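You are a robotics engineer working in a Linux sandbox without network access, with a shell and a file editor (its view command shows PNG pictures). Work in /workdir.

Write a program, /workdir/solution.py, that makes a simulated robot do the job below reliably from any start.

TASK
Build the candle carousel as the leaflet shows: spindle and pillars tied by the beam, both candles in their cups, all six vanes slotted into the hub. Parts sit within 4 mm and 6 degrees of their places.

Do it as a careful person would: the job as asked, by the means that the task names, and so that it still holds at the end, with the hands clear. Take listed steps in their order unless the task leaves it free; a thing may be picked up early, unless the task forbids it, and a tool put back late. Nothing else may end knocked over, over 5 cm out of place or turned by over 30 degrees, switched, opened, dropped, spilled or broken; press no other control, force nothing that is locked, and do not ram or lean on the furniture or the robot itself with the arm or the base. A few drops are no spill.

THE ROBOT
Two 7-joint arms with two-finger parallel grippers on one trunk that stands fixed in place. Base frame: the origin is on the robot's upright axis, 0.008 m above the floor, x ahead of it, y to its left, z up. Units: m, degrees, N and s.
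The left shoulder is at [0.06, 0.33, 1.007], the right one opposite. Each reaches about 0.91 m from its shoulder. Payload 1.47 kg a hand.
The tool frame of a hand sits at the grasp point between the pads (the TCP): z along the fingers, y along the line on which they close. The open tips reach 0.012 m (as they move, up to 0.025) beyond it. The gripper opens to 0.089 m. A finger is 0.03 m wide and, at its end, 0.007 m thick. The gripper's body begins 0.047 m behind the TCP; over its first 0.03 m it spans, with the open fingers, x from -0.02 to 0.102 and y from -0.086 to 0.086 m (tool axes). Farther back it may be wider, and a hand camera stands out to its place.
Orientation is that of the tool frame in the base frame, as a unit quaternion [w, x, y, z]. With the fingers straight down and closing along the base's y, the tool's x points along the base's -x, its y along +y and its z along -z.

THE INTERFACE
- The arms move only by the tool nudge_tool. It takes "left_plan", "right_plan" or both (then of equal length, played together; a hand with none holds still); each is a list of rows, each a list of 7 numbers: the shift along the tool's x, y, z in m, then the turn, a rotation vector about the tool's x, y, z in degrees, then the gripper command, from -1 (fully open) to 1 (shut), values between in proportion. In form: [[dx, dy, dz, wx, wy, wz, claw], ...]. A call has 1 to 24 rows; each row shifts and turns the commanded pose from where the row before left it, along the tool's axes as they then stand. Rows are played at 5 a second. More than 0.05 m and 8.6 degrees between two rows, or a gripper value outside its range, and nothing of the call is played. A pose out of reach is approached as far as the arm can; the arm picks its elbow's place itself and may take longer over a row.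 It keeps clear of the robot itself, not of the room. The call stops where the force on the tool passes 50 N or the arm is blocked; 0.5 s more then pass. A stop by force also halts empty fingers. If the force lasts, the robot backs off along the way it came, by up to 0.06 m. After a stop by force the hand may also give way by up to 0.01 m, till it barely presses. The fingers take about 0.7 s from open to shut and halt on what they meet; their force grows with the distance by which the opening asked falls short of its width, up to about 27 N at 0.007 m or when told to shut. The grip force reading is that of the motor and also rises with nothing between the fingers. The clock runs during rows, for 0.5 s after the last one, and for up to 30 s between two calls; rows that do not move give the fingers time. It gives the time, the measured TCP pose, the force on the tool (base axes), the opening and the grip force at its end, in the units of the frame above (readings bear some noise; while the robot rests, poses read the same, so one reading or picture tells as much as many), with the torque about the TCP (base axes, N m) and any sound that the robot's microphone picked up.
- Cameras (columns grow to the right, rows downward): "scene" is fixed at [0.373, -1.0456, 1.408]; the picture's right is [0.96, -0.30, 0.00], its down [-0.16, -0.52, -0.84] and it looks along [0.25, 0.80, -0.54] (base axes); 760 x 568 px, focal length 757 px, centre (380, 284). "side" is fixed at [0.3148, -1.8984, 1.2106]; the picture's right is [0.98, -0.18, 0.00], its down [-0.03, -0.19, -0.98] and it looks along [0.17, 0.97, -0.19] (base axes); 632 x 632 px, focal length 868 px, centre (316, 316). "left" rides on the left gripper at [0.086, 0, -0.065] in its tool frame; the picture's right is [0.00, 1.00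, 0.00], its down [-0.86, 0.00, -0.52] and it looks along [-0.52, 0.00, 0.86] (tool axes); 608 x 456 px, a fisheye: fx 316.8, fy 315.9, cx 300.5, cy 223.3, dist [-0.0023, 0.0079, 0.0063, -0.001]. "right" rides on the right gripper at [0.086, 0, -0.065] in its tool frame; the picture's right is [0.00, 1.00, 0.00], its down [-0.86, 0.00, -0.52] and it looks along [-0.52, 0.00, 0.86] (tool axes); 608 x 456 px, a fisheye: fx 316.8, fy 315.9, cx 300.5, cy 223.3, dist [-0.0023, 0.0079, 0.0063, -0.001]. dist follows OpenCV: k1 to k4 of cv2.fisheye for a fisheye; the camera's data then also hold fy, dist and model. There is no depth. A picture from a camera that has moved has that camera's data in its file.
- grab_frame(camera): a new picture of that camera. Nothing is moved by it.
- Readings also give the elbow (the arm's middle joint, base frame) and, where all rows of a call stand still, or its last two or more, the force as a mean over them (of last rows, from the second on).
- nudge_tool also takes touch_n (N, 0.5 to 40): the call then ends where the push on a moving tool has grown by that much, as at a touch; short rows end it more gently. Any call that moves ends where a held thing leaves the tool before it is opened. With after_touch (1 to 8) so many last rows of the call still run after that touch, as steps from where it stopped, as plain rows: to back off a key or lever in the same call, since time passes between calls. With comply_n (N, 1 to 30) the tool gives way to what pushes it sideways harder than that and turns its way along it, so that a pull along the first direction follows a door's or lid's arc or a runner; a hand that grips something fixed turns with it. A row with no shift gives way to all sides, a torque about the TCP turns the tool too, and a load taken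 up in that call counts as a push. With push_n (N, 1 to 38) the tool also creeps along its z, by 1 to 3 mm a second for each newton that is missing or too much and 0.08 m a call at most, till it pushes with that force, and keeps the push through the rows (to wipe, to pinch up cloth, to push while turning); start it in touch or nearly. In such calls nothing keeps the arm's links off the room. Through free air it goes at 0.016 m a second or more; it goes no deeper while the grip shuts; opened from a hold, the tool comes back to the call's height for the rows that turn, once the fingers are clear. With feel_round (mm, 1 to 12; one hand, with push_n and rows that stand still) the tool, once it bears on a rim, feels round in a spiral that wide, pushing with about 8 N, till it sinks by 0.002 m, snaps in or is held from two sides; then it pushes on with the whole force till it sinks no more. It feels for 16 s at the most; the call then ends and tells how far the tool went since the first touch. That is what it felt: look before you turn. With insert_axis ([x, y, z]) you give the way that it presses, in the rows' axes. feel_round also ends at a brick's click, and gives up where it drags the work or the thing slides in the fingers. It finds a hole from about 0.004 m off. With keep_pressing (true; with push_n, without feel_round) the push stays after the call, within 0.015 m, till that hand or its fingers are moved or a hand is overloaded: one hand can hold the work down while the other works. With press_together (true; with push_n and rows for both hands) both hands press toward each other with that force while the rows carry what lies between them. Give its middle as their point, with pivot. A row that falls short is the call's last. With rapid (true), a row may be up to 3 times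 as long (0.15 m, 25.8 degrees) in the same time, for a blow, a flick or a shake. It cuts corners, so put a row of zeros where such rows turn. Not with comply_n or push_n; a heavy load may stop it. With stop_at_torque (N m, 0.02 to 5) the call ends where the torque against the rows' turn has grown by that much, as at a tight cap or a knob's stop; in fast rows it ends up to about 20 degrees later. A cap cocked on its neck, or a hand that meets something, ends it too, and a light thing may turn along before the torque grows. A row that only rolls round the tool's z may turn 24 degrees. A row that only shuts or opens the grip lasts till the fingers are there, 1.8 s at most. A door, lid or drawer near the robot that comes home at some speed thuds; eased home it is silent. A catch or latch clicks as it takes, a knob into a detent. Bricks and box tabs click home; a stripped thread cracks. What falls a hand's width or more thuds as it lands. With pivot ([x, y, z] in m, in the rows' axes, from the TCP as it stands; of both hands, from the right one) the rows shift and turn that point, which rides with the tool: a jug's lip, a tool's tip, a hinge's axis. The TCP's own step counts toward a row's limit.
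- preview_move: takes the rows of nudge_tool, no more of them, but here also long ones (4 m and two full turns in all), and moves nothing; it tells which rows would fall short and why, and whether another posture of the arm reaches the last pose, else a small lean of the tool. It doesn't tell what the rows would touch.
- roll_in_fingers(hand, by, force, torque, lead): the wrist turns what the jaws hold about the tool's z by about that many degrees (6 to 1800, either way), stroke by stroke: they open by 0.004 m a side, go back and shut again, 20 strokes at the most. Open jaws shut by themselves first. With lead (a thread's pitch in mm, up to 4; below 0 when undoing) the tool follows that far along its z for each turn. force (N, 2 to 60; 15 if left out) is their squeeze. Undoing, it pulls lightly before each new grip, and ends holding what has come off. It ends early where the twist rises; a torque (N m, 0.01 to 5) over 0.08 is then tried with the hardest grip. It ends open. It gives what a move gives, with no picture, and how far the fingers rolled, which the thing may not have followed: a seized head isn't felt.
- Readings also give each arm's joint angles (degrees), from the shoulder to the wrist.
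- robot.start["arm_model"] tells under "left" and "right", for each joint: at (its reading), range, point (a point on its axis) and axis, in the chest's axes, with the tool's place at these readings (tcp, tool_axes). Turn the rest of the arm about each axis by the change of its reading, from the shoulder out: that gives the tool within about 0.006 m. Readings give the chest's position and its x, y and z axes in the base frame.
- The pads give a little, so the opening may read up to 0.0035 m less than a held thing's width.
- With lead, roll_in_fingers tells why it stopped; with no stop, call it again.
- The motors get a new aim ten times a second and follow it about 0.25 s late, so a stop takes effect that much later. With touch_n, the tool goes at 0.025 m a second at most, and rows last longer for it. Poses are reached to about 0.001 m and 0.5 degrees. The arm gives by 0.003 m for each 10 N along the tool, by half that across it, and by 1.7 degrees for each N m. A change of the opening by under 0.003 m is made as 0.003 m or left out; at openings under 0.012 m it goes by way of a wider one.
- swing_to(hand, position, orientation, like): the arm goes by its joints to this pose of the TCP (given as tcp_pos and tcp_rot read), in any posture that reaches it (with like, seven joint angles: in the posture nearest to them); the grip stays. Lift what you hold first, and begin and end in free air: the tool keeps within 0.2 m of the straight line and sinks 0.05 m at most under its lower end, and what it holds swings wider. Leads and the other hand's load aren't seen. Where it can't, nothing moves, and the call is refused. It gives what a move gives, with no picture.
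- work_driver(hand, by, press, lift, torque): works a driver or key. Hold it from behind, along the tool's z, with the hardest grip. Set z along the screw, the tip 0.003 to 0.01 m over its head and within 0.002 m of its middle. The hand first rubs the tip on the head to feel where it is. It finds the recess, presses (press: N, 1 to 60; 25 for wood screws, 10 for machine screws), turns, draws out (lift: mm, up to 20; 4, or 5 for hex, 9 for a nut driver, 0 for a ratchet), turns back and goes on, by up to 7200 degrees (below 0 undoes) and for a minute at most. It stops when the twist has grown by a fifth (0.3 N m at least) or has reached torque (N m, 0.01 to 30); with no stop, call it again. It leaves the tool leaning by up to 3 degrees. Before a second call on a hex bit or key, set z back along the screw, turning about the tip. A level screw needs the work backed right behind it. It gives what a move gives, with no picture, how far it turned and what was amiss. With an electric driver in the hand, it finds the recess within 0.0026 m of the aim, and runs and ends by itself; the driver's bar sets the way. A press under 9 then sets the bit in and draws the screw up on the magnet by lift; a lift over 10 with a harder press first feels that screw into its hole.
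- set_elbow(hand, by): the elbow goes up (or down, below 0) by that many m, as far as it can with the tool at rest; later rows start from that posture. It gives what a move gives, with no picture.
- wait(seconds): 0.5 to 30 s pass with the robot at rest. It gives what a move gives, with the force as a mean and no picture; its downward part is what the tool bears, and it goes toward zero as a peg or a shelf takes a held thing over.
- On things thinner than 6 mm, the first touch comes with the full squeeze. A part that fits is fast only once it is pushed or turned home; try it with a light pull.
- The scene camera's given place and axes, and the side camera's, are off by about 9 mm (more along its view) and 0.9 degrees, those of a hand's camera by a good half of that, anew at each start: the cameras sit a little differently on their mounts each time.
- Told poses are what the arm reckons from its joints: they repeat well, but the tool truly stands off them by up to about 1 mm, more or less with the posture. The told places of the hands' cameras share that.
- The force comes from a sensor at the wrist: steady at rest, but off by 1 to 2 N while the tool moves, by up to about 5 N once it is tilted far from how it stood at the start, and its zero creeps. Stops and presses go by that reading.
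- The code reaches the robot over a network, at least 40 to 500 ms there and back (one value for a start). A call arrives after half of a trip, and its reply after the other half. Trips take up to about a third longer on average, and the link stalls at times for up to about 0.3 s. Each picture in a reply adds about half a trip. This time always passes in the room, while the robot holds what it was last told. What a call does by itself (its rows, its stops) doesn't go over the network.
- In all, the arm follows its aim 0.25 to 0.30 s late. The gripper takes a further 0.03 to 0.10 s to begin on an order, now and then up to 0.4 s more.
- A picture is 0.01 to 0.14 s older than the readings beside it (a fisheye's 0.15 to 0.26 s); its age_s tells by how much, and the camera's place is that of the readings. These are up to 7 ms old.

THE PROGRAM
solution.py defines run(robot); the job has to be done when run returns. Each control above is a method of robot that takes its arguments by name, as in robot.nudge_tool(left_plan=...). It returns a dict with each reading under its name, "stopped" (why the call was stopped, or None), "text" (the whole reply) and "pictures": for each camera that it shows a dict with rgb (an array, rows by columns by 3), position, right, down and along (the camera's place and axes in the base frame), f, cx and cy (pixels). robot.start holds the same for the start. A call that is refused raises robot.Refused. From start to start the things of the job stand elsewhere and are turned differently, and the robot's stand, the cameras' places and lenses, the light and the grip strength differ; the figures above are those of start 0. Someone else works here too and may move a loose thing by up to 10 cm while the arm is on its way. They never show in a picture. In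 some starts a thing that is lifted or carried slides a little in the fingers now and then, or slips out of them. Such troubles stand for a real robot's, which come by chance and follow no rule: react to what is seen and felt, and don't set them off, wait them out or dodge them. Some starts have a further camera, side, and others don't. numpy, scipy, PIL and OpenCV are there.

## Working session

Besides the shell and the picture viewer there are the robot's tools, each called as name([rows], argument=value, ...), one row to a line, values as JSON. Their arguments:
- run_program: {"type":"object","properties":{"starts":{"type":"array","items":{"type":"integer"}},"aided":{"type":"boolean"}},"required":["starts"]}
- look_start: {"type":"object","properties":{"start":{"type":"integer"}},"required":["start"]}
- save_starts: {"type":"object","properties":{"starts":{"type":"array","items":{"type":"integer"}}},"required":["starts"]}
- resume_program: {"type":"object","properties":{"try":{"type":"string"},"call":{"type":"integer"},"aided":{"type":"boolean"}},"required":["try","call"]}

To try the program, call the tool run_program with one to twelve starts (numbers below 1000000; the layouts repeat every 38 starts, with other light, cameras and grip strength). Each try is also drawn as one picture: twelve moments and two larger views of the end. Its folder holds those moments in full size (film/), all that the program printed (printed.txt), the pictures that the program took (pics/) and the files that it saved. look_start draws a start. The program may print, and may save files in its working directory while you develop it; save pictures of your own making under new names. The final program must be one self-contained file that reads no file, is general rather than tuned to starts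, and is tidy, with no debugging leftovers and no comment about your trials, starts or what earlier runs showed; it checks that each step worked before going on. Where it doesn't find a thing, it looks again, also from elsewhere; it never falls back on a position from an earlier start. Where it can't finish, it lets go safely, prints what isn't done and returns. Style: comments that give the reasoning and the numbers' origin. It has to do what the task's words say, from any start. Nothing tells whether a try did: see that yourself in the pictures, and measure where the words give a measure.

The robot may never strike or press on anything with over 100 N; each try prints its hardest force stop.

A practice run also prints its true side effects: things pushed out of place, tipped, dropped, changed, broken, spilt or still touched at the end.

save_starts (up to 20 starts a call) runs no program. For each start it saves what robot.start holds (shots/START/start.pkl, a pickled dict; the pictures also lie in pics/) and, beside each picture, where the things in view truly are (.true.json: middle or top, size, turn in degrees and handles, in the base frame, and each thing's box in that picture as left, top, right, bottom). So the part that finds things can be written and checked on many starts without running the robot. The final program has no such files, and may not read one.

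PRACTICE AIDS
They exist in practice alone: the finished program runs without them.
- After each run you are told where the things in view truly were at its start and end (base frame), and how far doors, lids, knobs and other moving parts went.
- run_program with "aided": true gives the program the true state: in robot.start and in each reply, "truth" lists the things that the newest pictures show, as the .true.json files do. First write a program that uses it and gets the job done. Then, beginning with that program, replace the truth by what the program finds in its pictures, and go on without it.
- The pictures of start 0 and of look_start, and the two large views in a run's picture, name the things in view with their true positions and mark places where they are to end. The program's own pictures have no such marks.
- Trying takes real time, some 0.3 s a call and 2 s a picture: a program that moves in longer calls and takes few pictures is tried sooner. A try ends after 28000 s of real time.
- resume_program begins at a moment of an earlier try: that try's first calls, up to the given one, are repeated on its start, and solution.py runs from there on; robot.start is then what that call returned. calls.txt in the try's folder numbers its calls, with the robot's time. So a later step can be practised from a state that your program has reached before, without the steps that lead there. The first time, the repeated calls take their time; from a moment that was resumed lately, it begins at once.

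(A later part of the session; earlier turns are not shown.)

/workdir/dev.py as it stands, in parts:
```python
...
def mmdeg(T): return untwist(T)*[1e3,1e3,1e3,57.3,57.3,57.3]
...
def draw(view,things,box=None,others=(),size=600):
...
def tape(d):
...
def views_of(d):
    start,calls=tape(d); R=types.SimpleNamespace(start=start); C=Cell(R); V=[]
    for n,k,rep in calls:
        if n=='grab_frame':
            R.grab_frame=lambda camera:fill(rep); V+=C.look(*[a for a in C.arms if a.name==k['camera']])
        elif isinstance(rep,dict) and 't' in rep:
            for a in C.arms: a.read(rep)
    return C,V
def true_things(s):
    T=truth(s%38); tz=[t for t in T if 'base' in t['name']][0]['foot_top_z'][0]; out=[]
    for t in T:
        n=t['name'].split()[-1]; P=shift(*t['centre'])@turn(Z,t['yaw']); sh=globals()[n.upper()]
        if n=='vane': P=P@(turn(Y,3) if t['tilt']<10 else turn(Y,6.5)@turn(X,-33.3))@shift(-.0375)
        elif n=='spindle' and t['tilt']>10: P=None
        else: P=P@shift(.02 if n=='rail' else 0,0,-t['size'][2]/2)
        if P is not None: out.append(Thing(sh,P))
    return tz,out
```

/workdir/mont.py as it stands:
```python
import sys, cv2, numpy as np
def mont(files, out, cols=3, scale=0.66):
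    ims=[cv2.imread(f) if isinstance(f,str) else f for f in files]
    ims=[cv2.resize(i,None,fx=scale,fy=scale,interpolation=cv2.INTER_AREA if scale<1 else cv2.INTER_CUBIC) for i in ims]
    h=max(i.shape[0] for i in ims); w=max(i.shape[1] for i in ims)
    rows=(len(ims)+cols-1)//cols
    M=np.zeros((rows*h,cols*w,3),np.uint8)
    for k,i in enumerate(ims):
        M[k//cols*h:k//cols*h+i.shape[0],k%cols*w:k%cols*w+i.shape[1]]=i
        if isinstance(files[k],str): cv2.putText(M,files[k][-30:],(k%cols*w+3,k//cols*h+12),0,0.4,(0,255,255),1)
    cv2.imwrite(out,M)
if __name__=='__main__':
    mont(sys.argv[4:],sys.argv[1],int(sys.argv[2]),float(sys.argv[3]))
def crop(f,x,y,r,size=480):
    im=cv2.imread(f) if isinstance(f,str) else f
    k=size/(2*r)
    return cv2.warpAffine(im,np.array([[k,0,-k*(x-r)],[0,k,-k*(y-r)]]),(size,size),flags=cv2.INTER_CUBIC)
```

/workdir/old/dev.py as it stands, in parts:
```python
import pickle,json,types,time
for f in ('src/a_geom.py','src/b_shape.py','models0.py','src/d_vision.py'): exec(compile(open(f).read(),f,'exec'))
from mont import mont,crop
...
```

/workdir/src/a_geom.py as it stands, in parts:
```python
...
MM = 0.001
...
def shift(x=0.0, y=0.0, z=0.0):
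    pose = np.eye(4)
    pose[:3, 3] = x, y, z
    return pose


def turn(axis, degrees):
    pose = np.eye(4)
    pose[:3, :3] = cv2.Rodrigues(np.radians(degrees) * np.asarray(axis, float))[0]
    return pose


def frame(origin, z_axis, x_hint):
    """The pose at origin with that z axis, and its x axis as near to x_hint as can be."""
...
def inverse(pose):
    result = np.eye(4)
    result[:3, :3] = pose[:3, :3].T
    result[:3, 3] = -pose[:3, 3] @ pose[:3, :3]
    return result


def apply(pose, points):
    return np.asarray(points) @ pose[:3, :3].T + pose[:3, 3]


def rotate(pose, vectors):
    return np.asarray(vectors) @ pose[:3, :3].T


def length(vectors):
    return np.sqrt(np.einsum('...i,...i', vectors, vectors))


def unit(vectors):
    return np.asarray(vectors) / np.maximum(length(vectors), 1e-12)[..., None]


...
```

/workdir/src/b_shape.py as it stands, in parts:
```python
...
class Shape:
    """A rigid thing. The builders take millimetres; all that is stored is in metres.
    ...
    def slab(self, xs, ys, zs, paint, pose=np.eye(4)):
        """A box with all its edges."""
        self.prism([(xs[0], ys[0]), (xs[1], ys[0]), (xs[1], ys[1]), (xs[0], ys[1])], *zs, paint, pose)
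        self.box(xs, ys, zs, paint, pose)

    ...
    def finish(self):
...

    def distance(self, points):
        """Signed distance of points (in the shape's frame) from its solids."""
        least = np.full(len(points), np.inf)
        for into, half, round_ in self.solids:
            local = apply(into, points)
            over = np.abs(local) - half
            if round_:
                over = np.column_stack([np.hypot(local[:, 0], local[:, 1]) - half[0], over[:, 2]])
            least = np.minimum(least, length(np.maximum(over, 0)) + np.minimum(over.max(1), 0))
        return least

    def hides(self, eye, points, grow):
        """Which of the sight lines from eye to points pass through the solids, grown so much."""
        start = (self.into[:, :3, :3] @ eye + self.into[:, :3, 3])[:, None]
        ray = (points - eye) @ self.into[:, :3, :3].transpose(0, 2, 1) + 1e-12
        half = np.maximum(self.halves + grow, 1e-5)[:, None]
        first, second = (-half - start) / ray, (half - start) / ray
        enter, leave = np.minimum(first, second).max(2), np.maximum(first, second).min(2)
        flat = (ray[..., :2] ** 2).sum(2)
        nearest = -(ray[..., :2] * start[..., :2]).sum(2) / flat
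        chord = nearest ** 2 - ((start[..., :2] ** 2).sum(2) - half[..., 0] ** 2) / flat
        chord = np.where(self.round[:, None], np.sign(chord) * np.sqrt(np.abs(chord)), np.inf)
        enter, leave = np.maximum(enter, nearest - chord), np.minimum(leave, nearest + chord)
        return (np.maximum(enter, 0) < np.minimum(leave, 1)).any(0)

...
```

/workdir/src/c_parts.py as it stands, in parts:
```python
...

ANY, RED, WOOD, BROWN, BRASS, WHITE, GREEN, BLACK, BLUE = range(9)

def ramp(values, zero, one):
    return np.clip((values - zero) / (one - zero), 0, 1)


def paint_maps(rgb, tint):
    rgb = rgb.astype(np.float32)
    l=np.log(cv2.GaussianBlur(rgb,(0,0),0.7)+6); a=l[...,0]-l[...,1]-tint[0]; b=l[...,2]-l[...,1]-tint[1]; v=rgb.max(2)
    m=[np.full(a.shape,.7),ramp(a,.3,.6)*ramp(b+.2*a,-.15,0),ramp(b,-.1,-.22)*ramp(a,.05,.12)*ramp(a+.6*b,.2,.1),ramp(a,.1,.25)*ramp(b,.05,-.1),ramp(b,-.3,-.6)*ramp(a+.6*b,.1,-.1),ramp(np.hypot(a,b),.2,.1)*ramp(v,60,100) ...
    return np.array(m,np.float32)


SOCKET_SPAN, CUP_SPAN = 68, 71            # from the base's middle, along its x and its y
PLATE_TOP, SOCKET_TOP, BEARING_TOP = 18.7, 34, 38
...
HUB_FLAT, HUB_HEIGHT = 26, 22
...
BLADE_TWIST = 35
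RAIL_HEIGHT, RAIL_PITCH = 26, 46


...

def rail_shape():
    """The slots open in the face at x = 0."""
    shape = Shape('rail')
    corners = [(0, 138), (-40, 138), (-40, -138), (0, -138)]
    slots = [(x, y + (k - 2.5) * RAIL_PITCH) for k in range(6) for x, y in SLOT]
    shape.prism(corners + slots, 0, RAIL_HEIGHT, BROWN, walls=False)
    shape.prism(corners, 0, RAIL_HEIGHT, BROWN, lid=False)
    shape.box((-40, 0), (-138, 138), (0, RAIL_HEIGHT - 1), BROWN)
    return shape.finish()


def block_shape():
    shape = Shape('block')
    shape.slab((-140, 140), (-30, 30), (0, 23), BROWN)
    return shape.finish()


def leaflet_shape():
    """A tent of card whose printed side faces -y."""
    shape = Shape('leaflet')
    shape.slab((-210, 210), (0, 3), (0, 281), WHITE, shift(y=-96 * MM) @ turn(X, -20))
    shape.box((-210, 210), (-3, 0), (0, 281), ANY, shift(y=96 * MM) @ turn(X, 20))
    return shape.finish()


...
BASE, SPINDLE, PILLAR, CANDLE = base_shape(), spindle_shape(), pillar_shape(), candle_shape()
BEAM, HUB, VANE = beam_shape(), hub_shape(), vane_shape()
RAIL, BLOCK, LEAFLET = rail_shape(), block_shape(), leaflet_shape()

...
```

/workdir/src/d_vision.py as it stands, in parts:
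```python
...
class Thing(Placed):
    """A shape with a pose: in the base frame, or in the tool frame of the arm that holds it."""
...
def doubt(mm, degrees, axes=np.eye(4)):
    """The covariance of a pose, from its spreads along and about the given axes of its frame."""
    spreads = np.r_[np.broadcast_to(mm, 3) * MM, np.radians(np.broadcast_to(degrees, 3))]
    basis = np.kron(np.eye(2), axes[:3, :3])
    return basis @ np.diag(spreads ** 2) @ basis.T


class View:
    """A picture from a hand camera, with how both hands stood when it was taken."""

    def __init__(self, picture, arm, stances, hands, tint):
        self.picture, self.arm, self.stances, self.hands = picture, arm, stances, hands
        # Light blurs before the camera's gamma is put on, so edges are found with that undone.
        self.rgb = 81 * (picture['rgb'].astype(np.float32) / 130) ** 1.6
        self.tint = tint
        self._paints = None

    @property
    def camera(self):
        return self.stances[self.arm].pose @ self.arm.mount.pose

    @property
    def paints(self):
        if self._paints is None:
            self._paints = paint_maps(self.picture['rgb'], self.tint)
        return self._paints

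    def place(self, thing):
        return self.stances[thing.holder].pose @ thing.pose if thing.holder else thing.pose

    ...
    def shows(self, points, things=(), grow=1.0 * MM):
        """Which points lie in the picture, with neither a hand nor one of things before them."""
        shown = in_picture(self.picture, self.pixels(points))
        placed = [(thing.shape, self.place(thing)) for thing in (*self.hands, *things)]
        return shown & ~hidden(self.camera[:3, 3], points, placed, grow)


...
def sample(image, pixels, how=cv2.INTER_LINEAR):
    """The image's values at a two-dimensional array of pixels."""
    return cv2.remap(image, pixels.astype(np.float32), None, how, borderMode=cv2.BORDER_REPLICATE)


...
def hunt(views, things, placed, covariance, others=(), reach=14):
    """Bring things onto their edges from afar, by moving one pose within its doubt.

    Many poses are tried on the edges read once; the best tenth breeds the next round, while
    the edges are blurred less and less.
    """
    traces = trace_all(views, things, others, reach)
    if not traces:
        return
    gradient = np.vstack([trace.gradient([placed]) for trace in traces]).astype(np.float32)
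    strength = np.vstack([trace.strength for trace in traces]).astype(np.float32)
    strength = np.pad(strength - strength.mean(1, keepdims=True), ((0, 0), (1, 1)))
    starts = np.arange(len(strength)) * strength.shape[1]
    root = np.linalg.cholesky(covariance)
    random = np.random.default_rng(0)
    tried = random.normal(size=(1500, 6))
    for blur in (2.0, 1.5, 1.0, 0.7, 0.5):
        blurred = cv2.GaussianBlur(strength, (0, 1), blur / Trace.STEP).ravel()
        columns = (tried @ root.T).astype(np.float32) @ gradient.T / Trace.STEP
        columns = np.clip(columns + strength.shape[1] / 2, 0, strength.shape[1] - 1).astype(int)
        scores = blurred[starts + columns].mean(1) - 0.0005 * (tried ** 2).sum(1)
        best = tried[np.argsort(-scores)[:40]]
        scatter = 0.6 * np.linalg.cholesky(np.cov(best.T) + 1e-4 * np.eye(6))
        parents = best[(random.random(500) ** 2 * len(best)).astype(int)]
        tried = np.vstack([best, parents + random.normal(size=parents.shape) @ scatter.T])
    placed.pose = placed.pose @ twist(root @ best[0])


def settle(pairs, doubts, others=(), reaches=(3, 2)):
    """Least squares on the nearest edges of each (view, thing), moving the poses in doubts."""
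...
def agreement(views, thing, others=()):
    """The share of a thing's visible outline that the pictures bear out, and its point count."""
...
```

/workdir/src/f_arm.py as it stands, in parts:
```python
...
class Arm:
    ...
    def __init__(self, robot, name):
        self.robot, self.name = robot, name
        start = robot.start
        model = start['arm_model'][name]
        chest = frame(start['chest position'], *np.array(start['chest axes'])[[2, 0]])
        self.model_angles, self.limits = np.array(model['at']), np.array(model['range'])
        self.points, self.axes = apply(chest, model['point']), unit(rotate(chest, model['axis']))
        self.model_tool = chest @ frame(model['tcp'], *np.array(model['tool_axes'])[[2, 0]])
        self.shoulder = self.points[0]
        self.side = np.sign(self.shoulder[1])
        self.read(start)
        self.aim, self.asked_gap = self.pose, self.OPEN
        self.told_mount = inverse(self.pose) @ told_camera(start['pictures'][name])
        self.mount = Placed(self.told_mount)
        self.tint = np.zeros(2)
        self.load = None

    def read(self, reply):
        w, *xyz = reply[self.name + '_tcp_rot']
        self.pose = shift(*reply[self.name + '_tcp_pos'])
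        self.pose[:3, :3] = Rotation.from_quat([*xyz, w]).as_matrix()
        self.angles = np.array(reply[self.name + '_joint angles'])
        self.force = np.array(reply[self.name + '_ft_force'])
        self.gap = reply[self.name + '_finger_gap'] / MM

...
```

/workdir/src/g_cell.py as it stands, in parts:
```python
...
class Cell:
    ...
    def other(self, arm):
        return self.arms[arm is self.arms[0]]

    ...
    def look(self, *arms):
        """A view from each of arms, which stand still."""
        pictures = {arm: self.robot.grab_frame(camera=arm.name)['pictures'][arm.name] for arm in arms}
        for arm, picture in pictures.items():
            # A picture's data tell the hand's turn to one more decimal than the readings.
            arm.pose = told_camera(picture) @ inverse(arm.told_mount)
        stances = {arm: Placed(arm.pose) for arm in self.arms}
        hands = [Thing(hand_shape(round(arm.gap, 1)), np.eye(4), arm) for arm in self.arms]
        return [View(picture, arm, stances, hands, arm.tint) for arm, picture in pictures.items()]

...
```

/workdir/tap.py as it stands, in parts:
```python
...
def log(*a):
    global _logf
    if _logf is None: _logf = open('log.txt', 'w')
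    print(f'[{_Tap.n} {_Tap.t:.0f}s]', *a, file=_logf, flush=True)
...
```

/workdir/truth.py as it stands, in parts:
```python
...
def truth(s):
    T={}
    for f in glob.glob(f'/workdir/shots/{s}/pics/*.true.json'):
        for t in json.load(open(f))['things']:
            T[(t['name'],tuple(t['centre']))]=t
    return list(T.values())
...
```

```bash
cd /workdir && python - <<'E'
s=open('src/c_parts.py').read()
a=s.index("def paint_maps"); b=s.index("SOCKET_SPAN, CUP")
s=s[:a]+'''def hues(rgb):
    """Log ratios of red and of blue to green, which shade and exposure leave alone."""
    logs = np.log(cv2.GaussianBlur(rgb.astype(np.float32), (0, 0), 0.7) + 6)
    return logs[..., [0, 2]] - logs[..., [1]]


def colour_cast(rgb):
    """How far a camera's hues are off, going by the blue table top."""
    hue = hues(rgb)
    blue = hue[(hue[..., 1] - hue[..., 0] > 0.15) & (rgb[..., 1] > 50)]
    return np.median(blue, 0) - [-0.18, 0.15] if len(blue) > 10000 else np.zeros(2)


def paint_maps(rgb, cast):
    """For each paint, how well each pixel matches it; the bounds lie between the paints' hues."""
    red, blue = (hues(rgb) - cast.astype(np.float32)).transpose(2, 0, 1)
    bright = rgb.max(2).astype(np.float32)
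    warm, ruddy = ramp(red - blue, 0.15, 0.35), red + 0.7 * blue
    return np.array([
        np.full(red.shape, 0.7),
        ramp(red + 1.3 * blue, 0.2, 0.45),
        warm * ramp(ruddy, 0.135, 0.085) * ramp(ruddy, -0.17, -0.09),
        warm * ramp(ruddy, 0.07, 0.12) * ramp(ruddy, 0.45, 0.3),
        warm * ramp(ruddy, -0.03, -0.15),
        ramp(np.hypot(red - 0.03, blue + 0.05), 0.18, 0.1) * ramp(bright, 55, 85),
        ramp(bright, 90, 60),
        ramp(blue - red, 0.05, 0.15)], np.float32)


'''+s[b:]
s=s.replace("WHITE, GREEN, BLACK, BLUE = range(9)","WHITE, BLACK, BLUE = range(8)")
a=s.index("def rail_shape"); b=s.index("def leaflet_shape")
s=s[:a]+'''def plank_shape(name, long, wide, high):
    shape = Shape(name)
    shape.slab((-long / 2, long / 2), (-wide / 2, wide / 2), (0, high), BROWN)
    return shape.finish()


'''+s[b:]
s=s.replace("RAIL, BLOCK, LEAFLET = rail_shape(), block_shape(), leaflet_shape()","RAIL, BLOCK = plank_shape('rail', 276, 40, 26), plank_shape('block', 280, 60, 23)\nLEAFLET = leaflet_shape()")
s=s.replace("RAIL_HEIGHT, RAIL_PITCH = 26, 46\n","")
s+='''

def raised(mm):
    return shift(z=mm * MM)


# How each thing can rest above the table top, and the turn after which it looks the same again.
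# The first are the ways in which the kit is laid out; the others come of a fall.
RESTS = {
    BASE: [(raised(0), 180)], RAIL: [(raised(0), 180)], BLOCK: [(raised(0), 180)],
    LEAFLET: [(raised(0), 360)],
    SPINDLE: [(raised(0), 1), (raised(1.2) @ turn(Y, 29.5), 360), (raised(49) @ turn(Y, 103.5), 360)],
    PILLAR: [(raised(10), 1), (raised(9) @ turn(Y, 90), 180)],
    CANDLE: [(raised(5), 1), (raised(0), 1), (raised(7) @ turn(Y, 90), 360)],
    BEAM: [(raised(0), 180), (raised(12) @ turn(X, 90), 180)],
    HUB: [(raised(0), 60), (raised(HUB_HEIGHT) @ turn(X, 180), 60), (raised(HUB_FLAT) @ turn(Y, 90), 360)],
    VANE: [(raised(20.1) @ turn(Y, 3), 360), (raised(11) @ turn(Y, 6.5) @ turn(X, -33.5), 360)],
}
'''
open('src/c_parts.py','w').write(s)
s=open('src/f_arm.py').read()
s=s.replace("self.tint = np.zeros(2)","self.cast = colour_cast(start['pictures'][name]['rgb'])")
open('src/f_arm.py','w').write(s)
s=open('src/g_cell.py').read()
s=s.replace("hands, arm.tint)","hands)")
open('src/g_cell.py','w').write(s)
s=open('src/d_vision.py').read()
s=s.replace("stances, hands, tint):","stances, hands):")
s=s.replace("""        self.tint = tint
        self._paints = None
""","""        self.paints = paint_maps(picture['rgb'], arm.cast)
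        self.own_hand = next(hand for hand in hands if hand.holder is arm)
""")
a=s.index("    @property\n    def paints"); b=s.index("    def place")
s=s[:a]+s[b:]
s=s.replace('''    basis = np.kron(np.eye(2), axes[:3, :3])
    return basis @ np.diag(spreads ** 2) @ basis.T
''','''    basis = np.kron(np.eye(2), axes[:3, :3])
    basis[:3, 3:] = np.cross(axes[:3, 3], axes[:3, :3].T).T
    return basis @ np.diag(spreads ** 2) @ basis.T


def level_doubt(thing, mm, degrees):
    """The same along the room's axes, about the thing's middle."""
    return doubt(mm, degrees, frame(thing.shape.middle, thing.pose[2, :3], thing.pose[0, :3]))
''')
s=s.replace("for blur in (2.0, 1.5, 1.0, 0.7, 0.5):","for blur in np.geomspace(reach / 6, 0.5, 6):")
open('src/d_vision.py','w').write(s)
s=open('dev.py').read()
s=s.replace("P=P@shift(.02 if n=='rail' else 0,0,-t['size'][2]/2)","P=P@shift(0,0,-t['size'][2]/2)@turn(Z,90 if n=='rail' else 0)")
open('dev.py','w').write(s)
E
cat > src/e_search.py <<'E'


# ======================================================================================
# Searching: finding things on the table by their paint
# ======================================================================================

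class Chart:
    """What a set of views shows above a patch of the table, layer by layer.

    A place inside a thing has that thing's paint from wherever it is seen, and a place beside
    it has not. So a thing is found by sliding its inside and its surroundings over the layers.
    """

    CELL = 3 * MM

    def __init__(self, views, low, high):
        self.views, self.low = views, np.array(low)
        self.size = np.ceil((np.array(high) - low) / self.CELL / 8).astype(int) * 8
        self.clear = [self.past_the_hands(view) for view in views]
        self.layers = {}

    @staticmethod
    def past_the_hands(view):
        """The part of a picture that shows the room."""
        lens = view.picture
        rows, columns = lens['rgb'].shape[:2]
        pixels = np.stack(np.meshgrid(np.arange(2, columns, 4), np.arange(2, rows, 4)), -1)
        off_axis = (pixels - [lens['cx'], lens['cy']]) / [lens['f'], lens['fy']]
        angle = length(off_axis)[..., None]
        rays = np.concatenate([np.sin(angle) * unit(off_axis), np.cos(angle)], -1)
        shown = view.shows(apply(view.camera, 0.4 * rays.reshape(-1, 3)), grow=3 * MM)
        return cv2.resize(shown.reshape(pixels.shape[:2]).astype(np.float32), (columns, rows))

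    def sightings(self, paint, height):
        """Each view's share of the paint on the cells at that height, and whether it sees them."""
        coarse = np.stack(np.meshgrid(*(np.arange(3.5, n, 8) for n in self.size), indexing='ij'), -1)
        points = np.insert(self.low + coarse * self.CELL, 2, height, -1)
        for view, clear in zip(self.views, self.clear):
            pixels = cv2.resize(view.pixels(points).astype(np.float32), None, fx=8, fy=8)
            yield sample(view.paints[paint], pixels), sample(clear, pixels)

    def layer(self, paint, height):
        key = paint, round(height / (4 * MM))
        if key not in self.layers:
            shares, seen = np.array(list(self.sightings(paint, key[1] * 4 * MM))).swapaxes(0, 1)
            self.layers[key] = (shares * seen).sum(0) / (seen.sum(0) + 0.3)
        return self.layers[key]

    def table_height(self, lowest, highest):
        """The height at which the views agree best on what is table top and what is not."""
        def discord(height):
            shares, seen = np.array(list(self.sightings(BLUE, height))).swapaxes(0, 1)
            mean = (shares * seen).sum(0) / (seen.sum(0) + 1e-6)
            return (seen * (shares - mean) ** 2).sum() / np.maximum(seen.sum(0) - 1, 0).sum()

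        # The outlines that agree are those of the flat parts, about 12 mm above the top.
        return min(np.arange(lowest, highest, 4 * MM), key=discord) - 12 * MM

    def candidates(self, shape, rests, table, count):
        """The likeliest poses of a shape, best first, as (score, pose)."""
        points, paints, weights = probes(shape)
        found = []
        for rest, period in rests:
            rest = shift(*-apply(rest, shape.middle)[:2], table) @ rest
            resting = apply(rest, points)
            reach = length(resting[:, :2]).max()
            yaws = np.linspace(0, period, int(np.ceil(np.radians(period) * reach / (3 * MM + reach / 12))),
                               endpoint=False)
            scores = np.zeros((len(yaws), *self.size), np.float32)
            for point, paint, weight in zip(resting, paints, weights):
                layer = np.float32(weight) * self.layer(paint, max(point[2], table))
                for score, yaw in zip(scores, yaws):
                    i, j = np.round(rotate(turn(Z, yaw), point)[:2] / self.CELL).astype(int)
                    score[max(-i, 0):self.size[0] - max(i, 0), max(-j, 0):self.size[1] - max(j, 0)] += (
                        layer[max(i, 0):self.size[0] - max(-i, 0), max(j, 0):self.size[1] - max(-j, 0)])
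            best = scores.max(0)
            for i, j in np.argwhere((best >= cv2.dilate(best, np.ones((9, 9)))) & (best > 0.12)):
                place = shift(*self.low + np.array([i, j]) * self.CELL)
                found.append((best[i, j], place @ turn(Z, yaws[scores[:, i, j].argmax()]) @ rest))
        return sorted(found, key=lambda candidate: -candidate[0])[:count]


@functools.lru_cache(None)
def probes(shape):
    """Points within each paint of a shape, which count for it, and just outside, against it."""
    halo = 5 * MM + shape.radius / 25
    cloud = shape.middle + (shape.extent + 2 * halo) * np.random.default_rng(0).uniform(-1, 1, (60000, 3))
    distances = shape.distances(cloud)
    points, paints, weights = [], [], []
    own_paints = set(shape.solid_paints) - {ANY}
    for paint in own_paints:
        away = distances[np.equal(shape.solid_paints, paint)].min(0)
        for sign, chosen in ((1, cloud[away < 0]), (-1, cloud[(away > halo) & (away < 2 * halo)])):
            # Each next point is the farthest from those taken, which spreads them evenly.
            nearest = np.full(len(chosen), np.inf)
            for _ in range(40):
                points.append(chosen[nearest.argmax()])
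                nearest = np.minimum(nearest, length(chosen - points[-1]))
            paints += [paint] * 40
            weights += [sign / 40 / len(own_paints)] * 40
    return np.array(points), np.array(paints), np.array(weights)


def overlap(thing, other):
    """The share of a thing that would lie within another."""
    points, _, weights = probes(thing.shape)
    return np.mean(other.shape.distance(apply(inverse(other.pose) @ thing.pose, points[weights > 0])) < 3 * MM)


def refine(views, thing, others, spread, reach=10):
    """Fit a thing to the views within spread (a covariance); returns how well it then agrees."""
    hunt(views, [thing], thing, spread, others, reach)
    settle([(view, thing) for view in views], {thing: spread}, others)
    return agreement(views, thing, others)[0]
E
python - <<'E'
s=open('/workdir/src/b_shape.py').read()
a=s.index("    def distance(self"); b=s.index("    def hides")
s=s[:a]+'''    def distances(self, points):
        """Signed distances of points (in the shape's frame) from each of its solids."""
        result = np.empty((len(self.solids), len(points)))
        for row, (into, half, round_) in zip(result, self.solids):
            local = into[:3, :3] @ points.T + into[:3, 3:]
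            over = np.abs(local) - half[:, None]
            if round_:
                over = np.array([np.hypot(local[0], local[1]) - half[0], over[2]])
            row[:] = length(np.maximum(over, 0).T) + np.minimum(over.max(0), 0)
        return result

    def distance(self, points):
        return self.distances(points).min(0)

'''+s[b:]
open('/workdir/src/b_shape.py','w').write(s)
E
cat > t7.py <<'E'
from dev import *
for d in sorted(glob.glob('runs/00[78]_*')):
    s=int(d.split('start')[1]); C,V=views_of(d); tz,T=true_things(s); t0=time.time()
    W=[V[i] for i in (0,1,4,5)]
    MD=doubt((4,4,7),.5)
    o=''
    for a in C.arms:
        vs=[v for v in W if v.arm is a]
        for r,k in ((45,1),(15,.1)): hunt(vs,[vs[0].own_hand],a.mount,doubt((4,4,7),.05)*k,reach=r)
        settle([(v,v.own_hand) for v in vs],{a.mount:MD})
        o+=f' {agreement(vs,vs[0].own_hand)[0]:.2f}'; a.m0=a.mount.pose
    ch=Chart(W,(.25,-.8),(1.1,.85)); h=ch.table_height(.6,.9)
    sc,P=ch.candidates(BASE,RESTS[BASE],h,1)[0]; b=Thing(BASE,P); tb=[t for t in T if t.shape is BASE][0]
    ag=refine(W,b,(),level_doubt(b,(3,3,5),(.01,.01,2)))
    o+=f' h{(h-tz)*1e3:.0f} sc{sc:.2f} ag{ag:.2f} {(b.pose-tb.pose)[:3,3]*1e3}'
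    dd={b:level_doubt(b,3,(.01,.01,2))}
    for a in C.arms: dd[a.mount]=MD
    pairs=[(v,t) for v in V for t in (b,v.own_hand)]
    settle(pairs,dd,reaches=(8,5,3))
    for v in V: dd[v.stances[v.arm]]=doubt(.3,.05)
    settle(pairs,dd,reaches=(2,2))
    print(s,o,(b.pose-tb.pose)[:3,3]*1e3,round(agreement(V,b)[0],2),*[mmdeg(inverse(a.m0)@a.mount.pose) for a in C.arms],round(time.time()-t0,1))
    pickle.dump(([a.mount.pose for a in C.arms],b.pose),open(d+'/cal.pkl','wb'))
E
OMP_NUM_THREADS=1 python t7.py
```

```text
2  0.92 0.91 h-1 sc0.58 ag0.85 [0.4  1.39 0.43] [ 0.02  0.55 -0.29] 0.9 [-0.05  0.04 -0.03  0.02  0.02 -0.01] [-0.42  0.01 -0.04  0.02  0.18 -0.05] 3.1
8  0.92 0.89 h1 sc0.57 ag0.86 [-1.86 -1.12  1.09] [-0.14 -0.53  0.54] 0.86 [ 0.25  0.41 -0.16  0.25 -0.11  0.02] [ 0.13  0.29 -0.12  0.19 -0.05  0.03] 3.2
39  0.91 0.95 h4 sc0.53 ag0.71 [-0.31  1.12  0.23] [ 0.28  1.36 -2.39] 0.86 [ 0.44 -0.07  0.02 -0.04 -0.19  0.08] [-0.19 -0.01  0.    0.    0.08 -0.02] 3.1
43  0.91 0.92 h-10 sc0.54 ag0.86 [-1.25 -0.52 -8.53] [-0.11 -0.26 -9.1 ] 0.89 [ 0.25  0.05 -0.04  0.04 -0.1   0.02] [-0.18  0.29 -0.18  0.2   0.07 -0.01] 3.1
48  0.92 0.87 h-6 sc0.57 ag0.85 [-0.2   1.7  -7.79] [ 0.41  0.98 -7.01] 0.89 [-0.05  0.43 -0.19  0.25  0.03  0.02] [-0.14  0.14 -0.08  0.1   0.06 -0.02] 3.1
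52  0.95 0.95 h-7 sc0.55 ag0.79 [ 0.77  0.44 -6.61] [ 0.52  0.57 -6.24] 0.86 [ 0.17 -0.13  0.02 -0.07 -0.06  0.05] [-0.07  0.25 -0.12  0.14  0.02 -0.03] 3.2
59  0.95 0.93 h-7 sc0.56 ag0.80 [-1.45  0.2  -8.08] [ 0.08  0.8  -8.08] 0.89 [ 0.18  0.26 -0.14  0.17 -0.07  0.06] [ 0.05  0.47 -0.23  0.26 -0.03 -0.  ] 3.1
62  0.95 0.92 h-4 sc0.58 ag0.86 [-2.43 -1.42 -4.61] [-1.01  0.15 -4.4 ] 0.88 [ 0.48  0.52 -0.28  0.31 -0.19  0.09] [ 0.31  0.27 -0.08  0.16 -0.14  0.04] 3.1
66  0.89 0.89 h0 sc0.53 ag0.80 [0.19 1.16 3.68] [0.83 0.91 3.31] 0.89 [-0.13 -0.11  0.07 -0.07  0.04 -0.05] [ 0.03  0.23 -0.12  0.15 -0.    0.03] 3.1
67  0.96 0.91 h4 sc0.53 ag0.83 [-0.17  0.08  1.69] [ 0.06  0.37 -0.17] 0.87 [ 0.26  0.3  -0.12  0.17 -0.1   0.04] [-0.23  0.24 -0.1   0.14  0.1  -0.02] 3.3
71  0.92 0.92 h8 sc0.55 ag0.86 [-1.15  1.13  6.08] [-0.21  1.04  5.9 ] 0.87 [ 0.04  0.46 -0.16  0.26 -0.01  0.02] [-0.11  0.13 -0.07  0.08  0.05 -0.02] 3.3
75  0.95 0.96 h3 sc0.58 ag0.87 [-1.25  0.58  1.56] [-0.14  0.89  2.15] 0.89 [ 0.04  0.08 -0.06  0.05 -0.02  0.  ] [ 0.13  0.26 -0.13  0.16 -0.05  0.06] 3.1
```

```bash
cd /workdir && python - <<'E'
s=open('dev.py').read()
s=s.replace("    T=truth(s%38); tz=","""    if isinstance(s,str):
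        st,calls=tape(s); T=list({(t['name'],tuple(np.round(t['centre'],2))):t for r in [st]+[c[2] for c in calls] for t in r.get('truth') or []}.values())
    else: T=truth(s%38)
    tz=""")
s=s.replace("t['tilt']>10: P=None","t['tilt']>10: P=shift(*t['centre'])@turn(Z,t['yaw'])@turn(Y,29.5)@shift(0,0,-.1)")
open('dev.py','w').write(s)
E
cat >> src/e_search.py <<'E'


def find(chart, shape, table, known, count=1):
    """Up to count things of that shape that the views bear out and that aren't among the known."""
    found = []
    for score, pose in chart.candidates(shape, RESTS[shape], table, 3 * count + 12):
        thing = Thing(shape, pose)
        enough = sum(merit > 1.2 * score for merit, _ in found) >= count
        if enough or any(overlap(thing, other) > 0.5 for other in known):
            continue
        agrees = refine(chart.views, thing, known, level_doubt(thing, (2.5, 2.5, 0.5), (0.5, 0.5, 3)))
        log(shape.name, round(score, 2), round(agrees, 2), thing.pose[:3, 3])  # DEV
        if agrees > 0.4:
            found.append((score * (0.5 + agrees), thing))
            found.sort(key=lambda pair: -pair[0])
            found = [(merit, thing) for i, (merit, thing) in enumerate(found)
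                     if all(overlap(thing, better, 12 * MM) < 0.4 for _, better in found[:i])]
    return [thing for _, thing in found[:count]]
E
sed -i 's/def overlap(thing, other):/def overlap(thing, other, margin=3 * MM):/; s/points\[weights > 0\])) < 3 \* MM)/points[weights > 0])) < margin)/' src/e_search.py
cat > t8.py <<'E'
import dev
from dev import *
L=[]; dev.log=lambda *a:L.append(a)
for d in sorted(glob.glob(sys.argv[1])):
    s=int(d.split('start')[1]); C,V=views_of(d); tz,T=true_things(d); t0=time.time()
    m,bp=pickle.load(open(d+'/cal.pkl','rb'))
    for a,p in zip(C.arms,m): a.mount.pose=p
    W=[V[i] for i in (0,1,4,5)]; K=[Thing(BASE,bp)]; h=bp[2,3]
    ch=Chart(W,(.25,-.8),(1.1,.85)); o=f'{s} dz{(h-tz)*1e3:.1f}'
    for sh,n in ((LEAFLET,1),(BLOCK,1),(RAIL,1),(SPINDLE,1),(PILLAR,2),(BEAM,1),(HUB,1),(CANDLE,2),(VANE,6)):
        L.clear(); F=find(ch,sh,h,K,n); K+=F; o+=f' {sh.name[:3]}{len(L)}:'
        for f in F:
            e=[length(apply(f.pose,sh.middle)-apply(t.pose,sh.middle)) for t in T if t.shape is sh]
            o+=f'{min(e)*1e3:.0f}' if e else '?'; o+=f'/{agreement(W,f,K)[0]*10:.0f},'
        if len(F)<n: o+='MISSING'+str(L)
    print(o,round(time.time()-t0))
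    mont([draw(v,K,(304,228,304),K,900) for v in W],f'v/s{s}.png',2,1)
E
OMP_NUM_THREADS=1 python t8.py 'runs/00[78]_start[2-5]*' & OMP_NUM_THREADS=1 python t8.py 'runs/00[78]_start[6-9]*'; wait
```

```text
2 dz-0.3 lea15:?/5, blo1:4/8, rai1:1/9, spi1:1/9, pil2:2/9,1090/6, bea1:2/10, hub1:0/10, can2:2/10,3/10, van18:1/10,1/10,1/9,1/10,2/9,387/6, 14
39 dz-0.4 lea15:183/4, blo1:2/7, rai1:2/7, spi1:2/9, pil2:1098/6,4/8, bea1:2/8, hub3:1/8, can2:4/9,4/7, van9:2/9,3/9,3/9,3/9,2/9,6/5, 14
43 dz-0.1 lea10:?/5, blo1:1/8, rai1:1/9, spi3:2/9, pil3:1/9,1/9, bea1:2/10, hub1:1/10, can2:1/10,1/10, van6:0/10,2/10,2/10,2/10,2/9,2/9, 14
48 dz-0.0 lea8:183/5, blo1:3/8, rai1:5/9, spi1:3/9, pil2:3/8,1071/6, bea1:2/9, hub1:1/9, can2:3/10,2/9, van11:2/10,3/10,2/9,1/9,4/5,277/5, 14
52 dz-0.2 lea8:934/6, blo1:1/7, rai1:1/8, spi1:2/9, pil2:3/9,2/8, bea1:1/10, hub1:1/9, can2:2/9,2/8, van6:1/10,0/10,0/9,1/10,1/9,1/9, 13
59 dz-0.1 lea15:134/5, blo1:2/7, rai1:1/9, spi1:2/9, pil2:3/8,1141/6, bea1:1/10, hub1:1/9, can4:5/9,2/7, van7:1/10,1/9,1/10,1/10,1/9,1/9, 10Traceback (most recent call last):
  File "/workdir/t8.py", line 5, in <module>
    s=int(d.split('start')[1]); C,V=views_of(d); tz,T=true_things(d); t0=time.time()
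                                                      ~~~~~~~~~~~^^^
  File "/workdir/dev.py", line 47, in true_things
    n=t['name'].split()[-1]; P=shift(*t['centre'])@turn(Z,t['yaw']); sh=globals()[n.upper()]
                                                                        ~~~~~~~~~^^^^^^^^^^^
KeyError: 'CARD'
```

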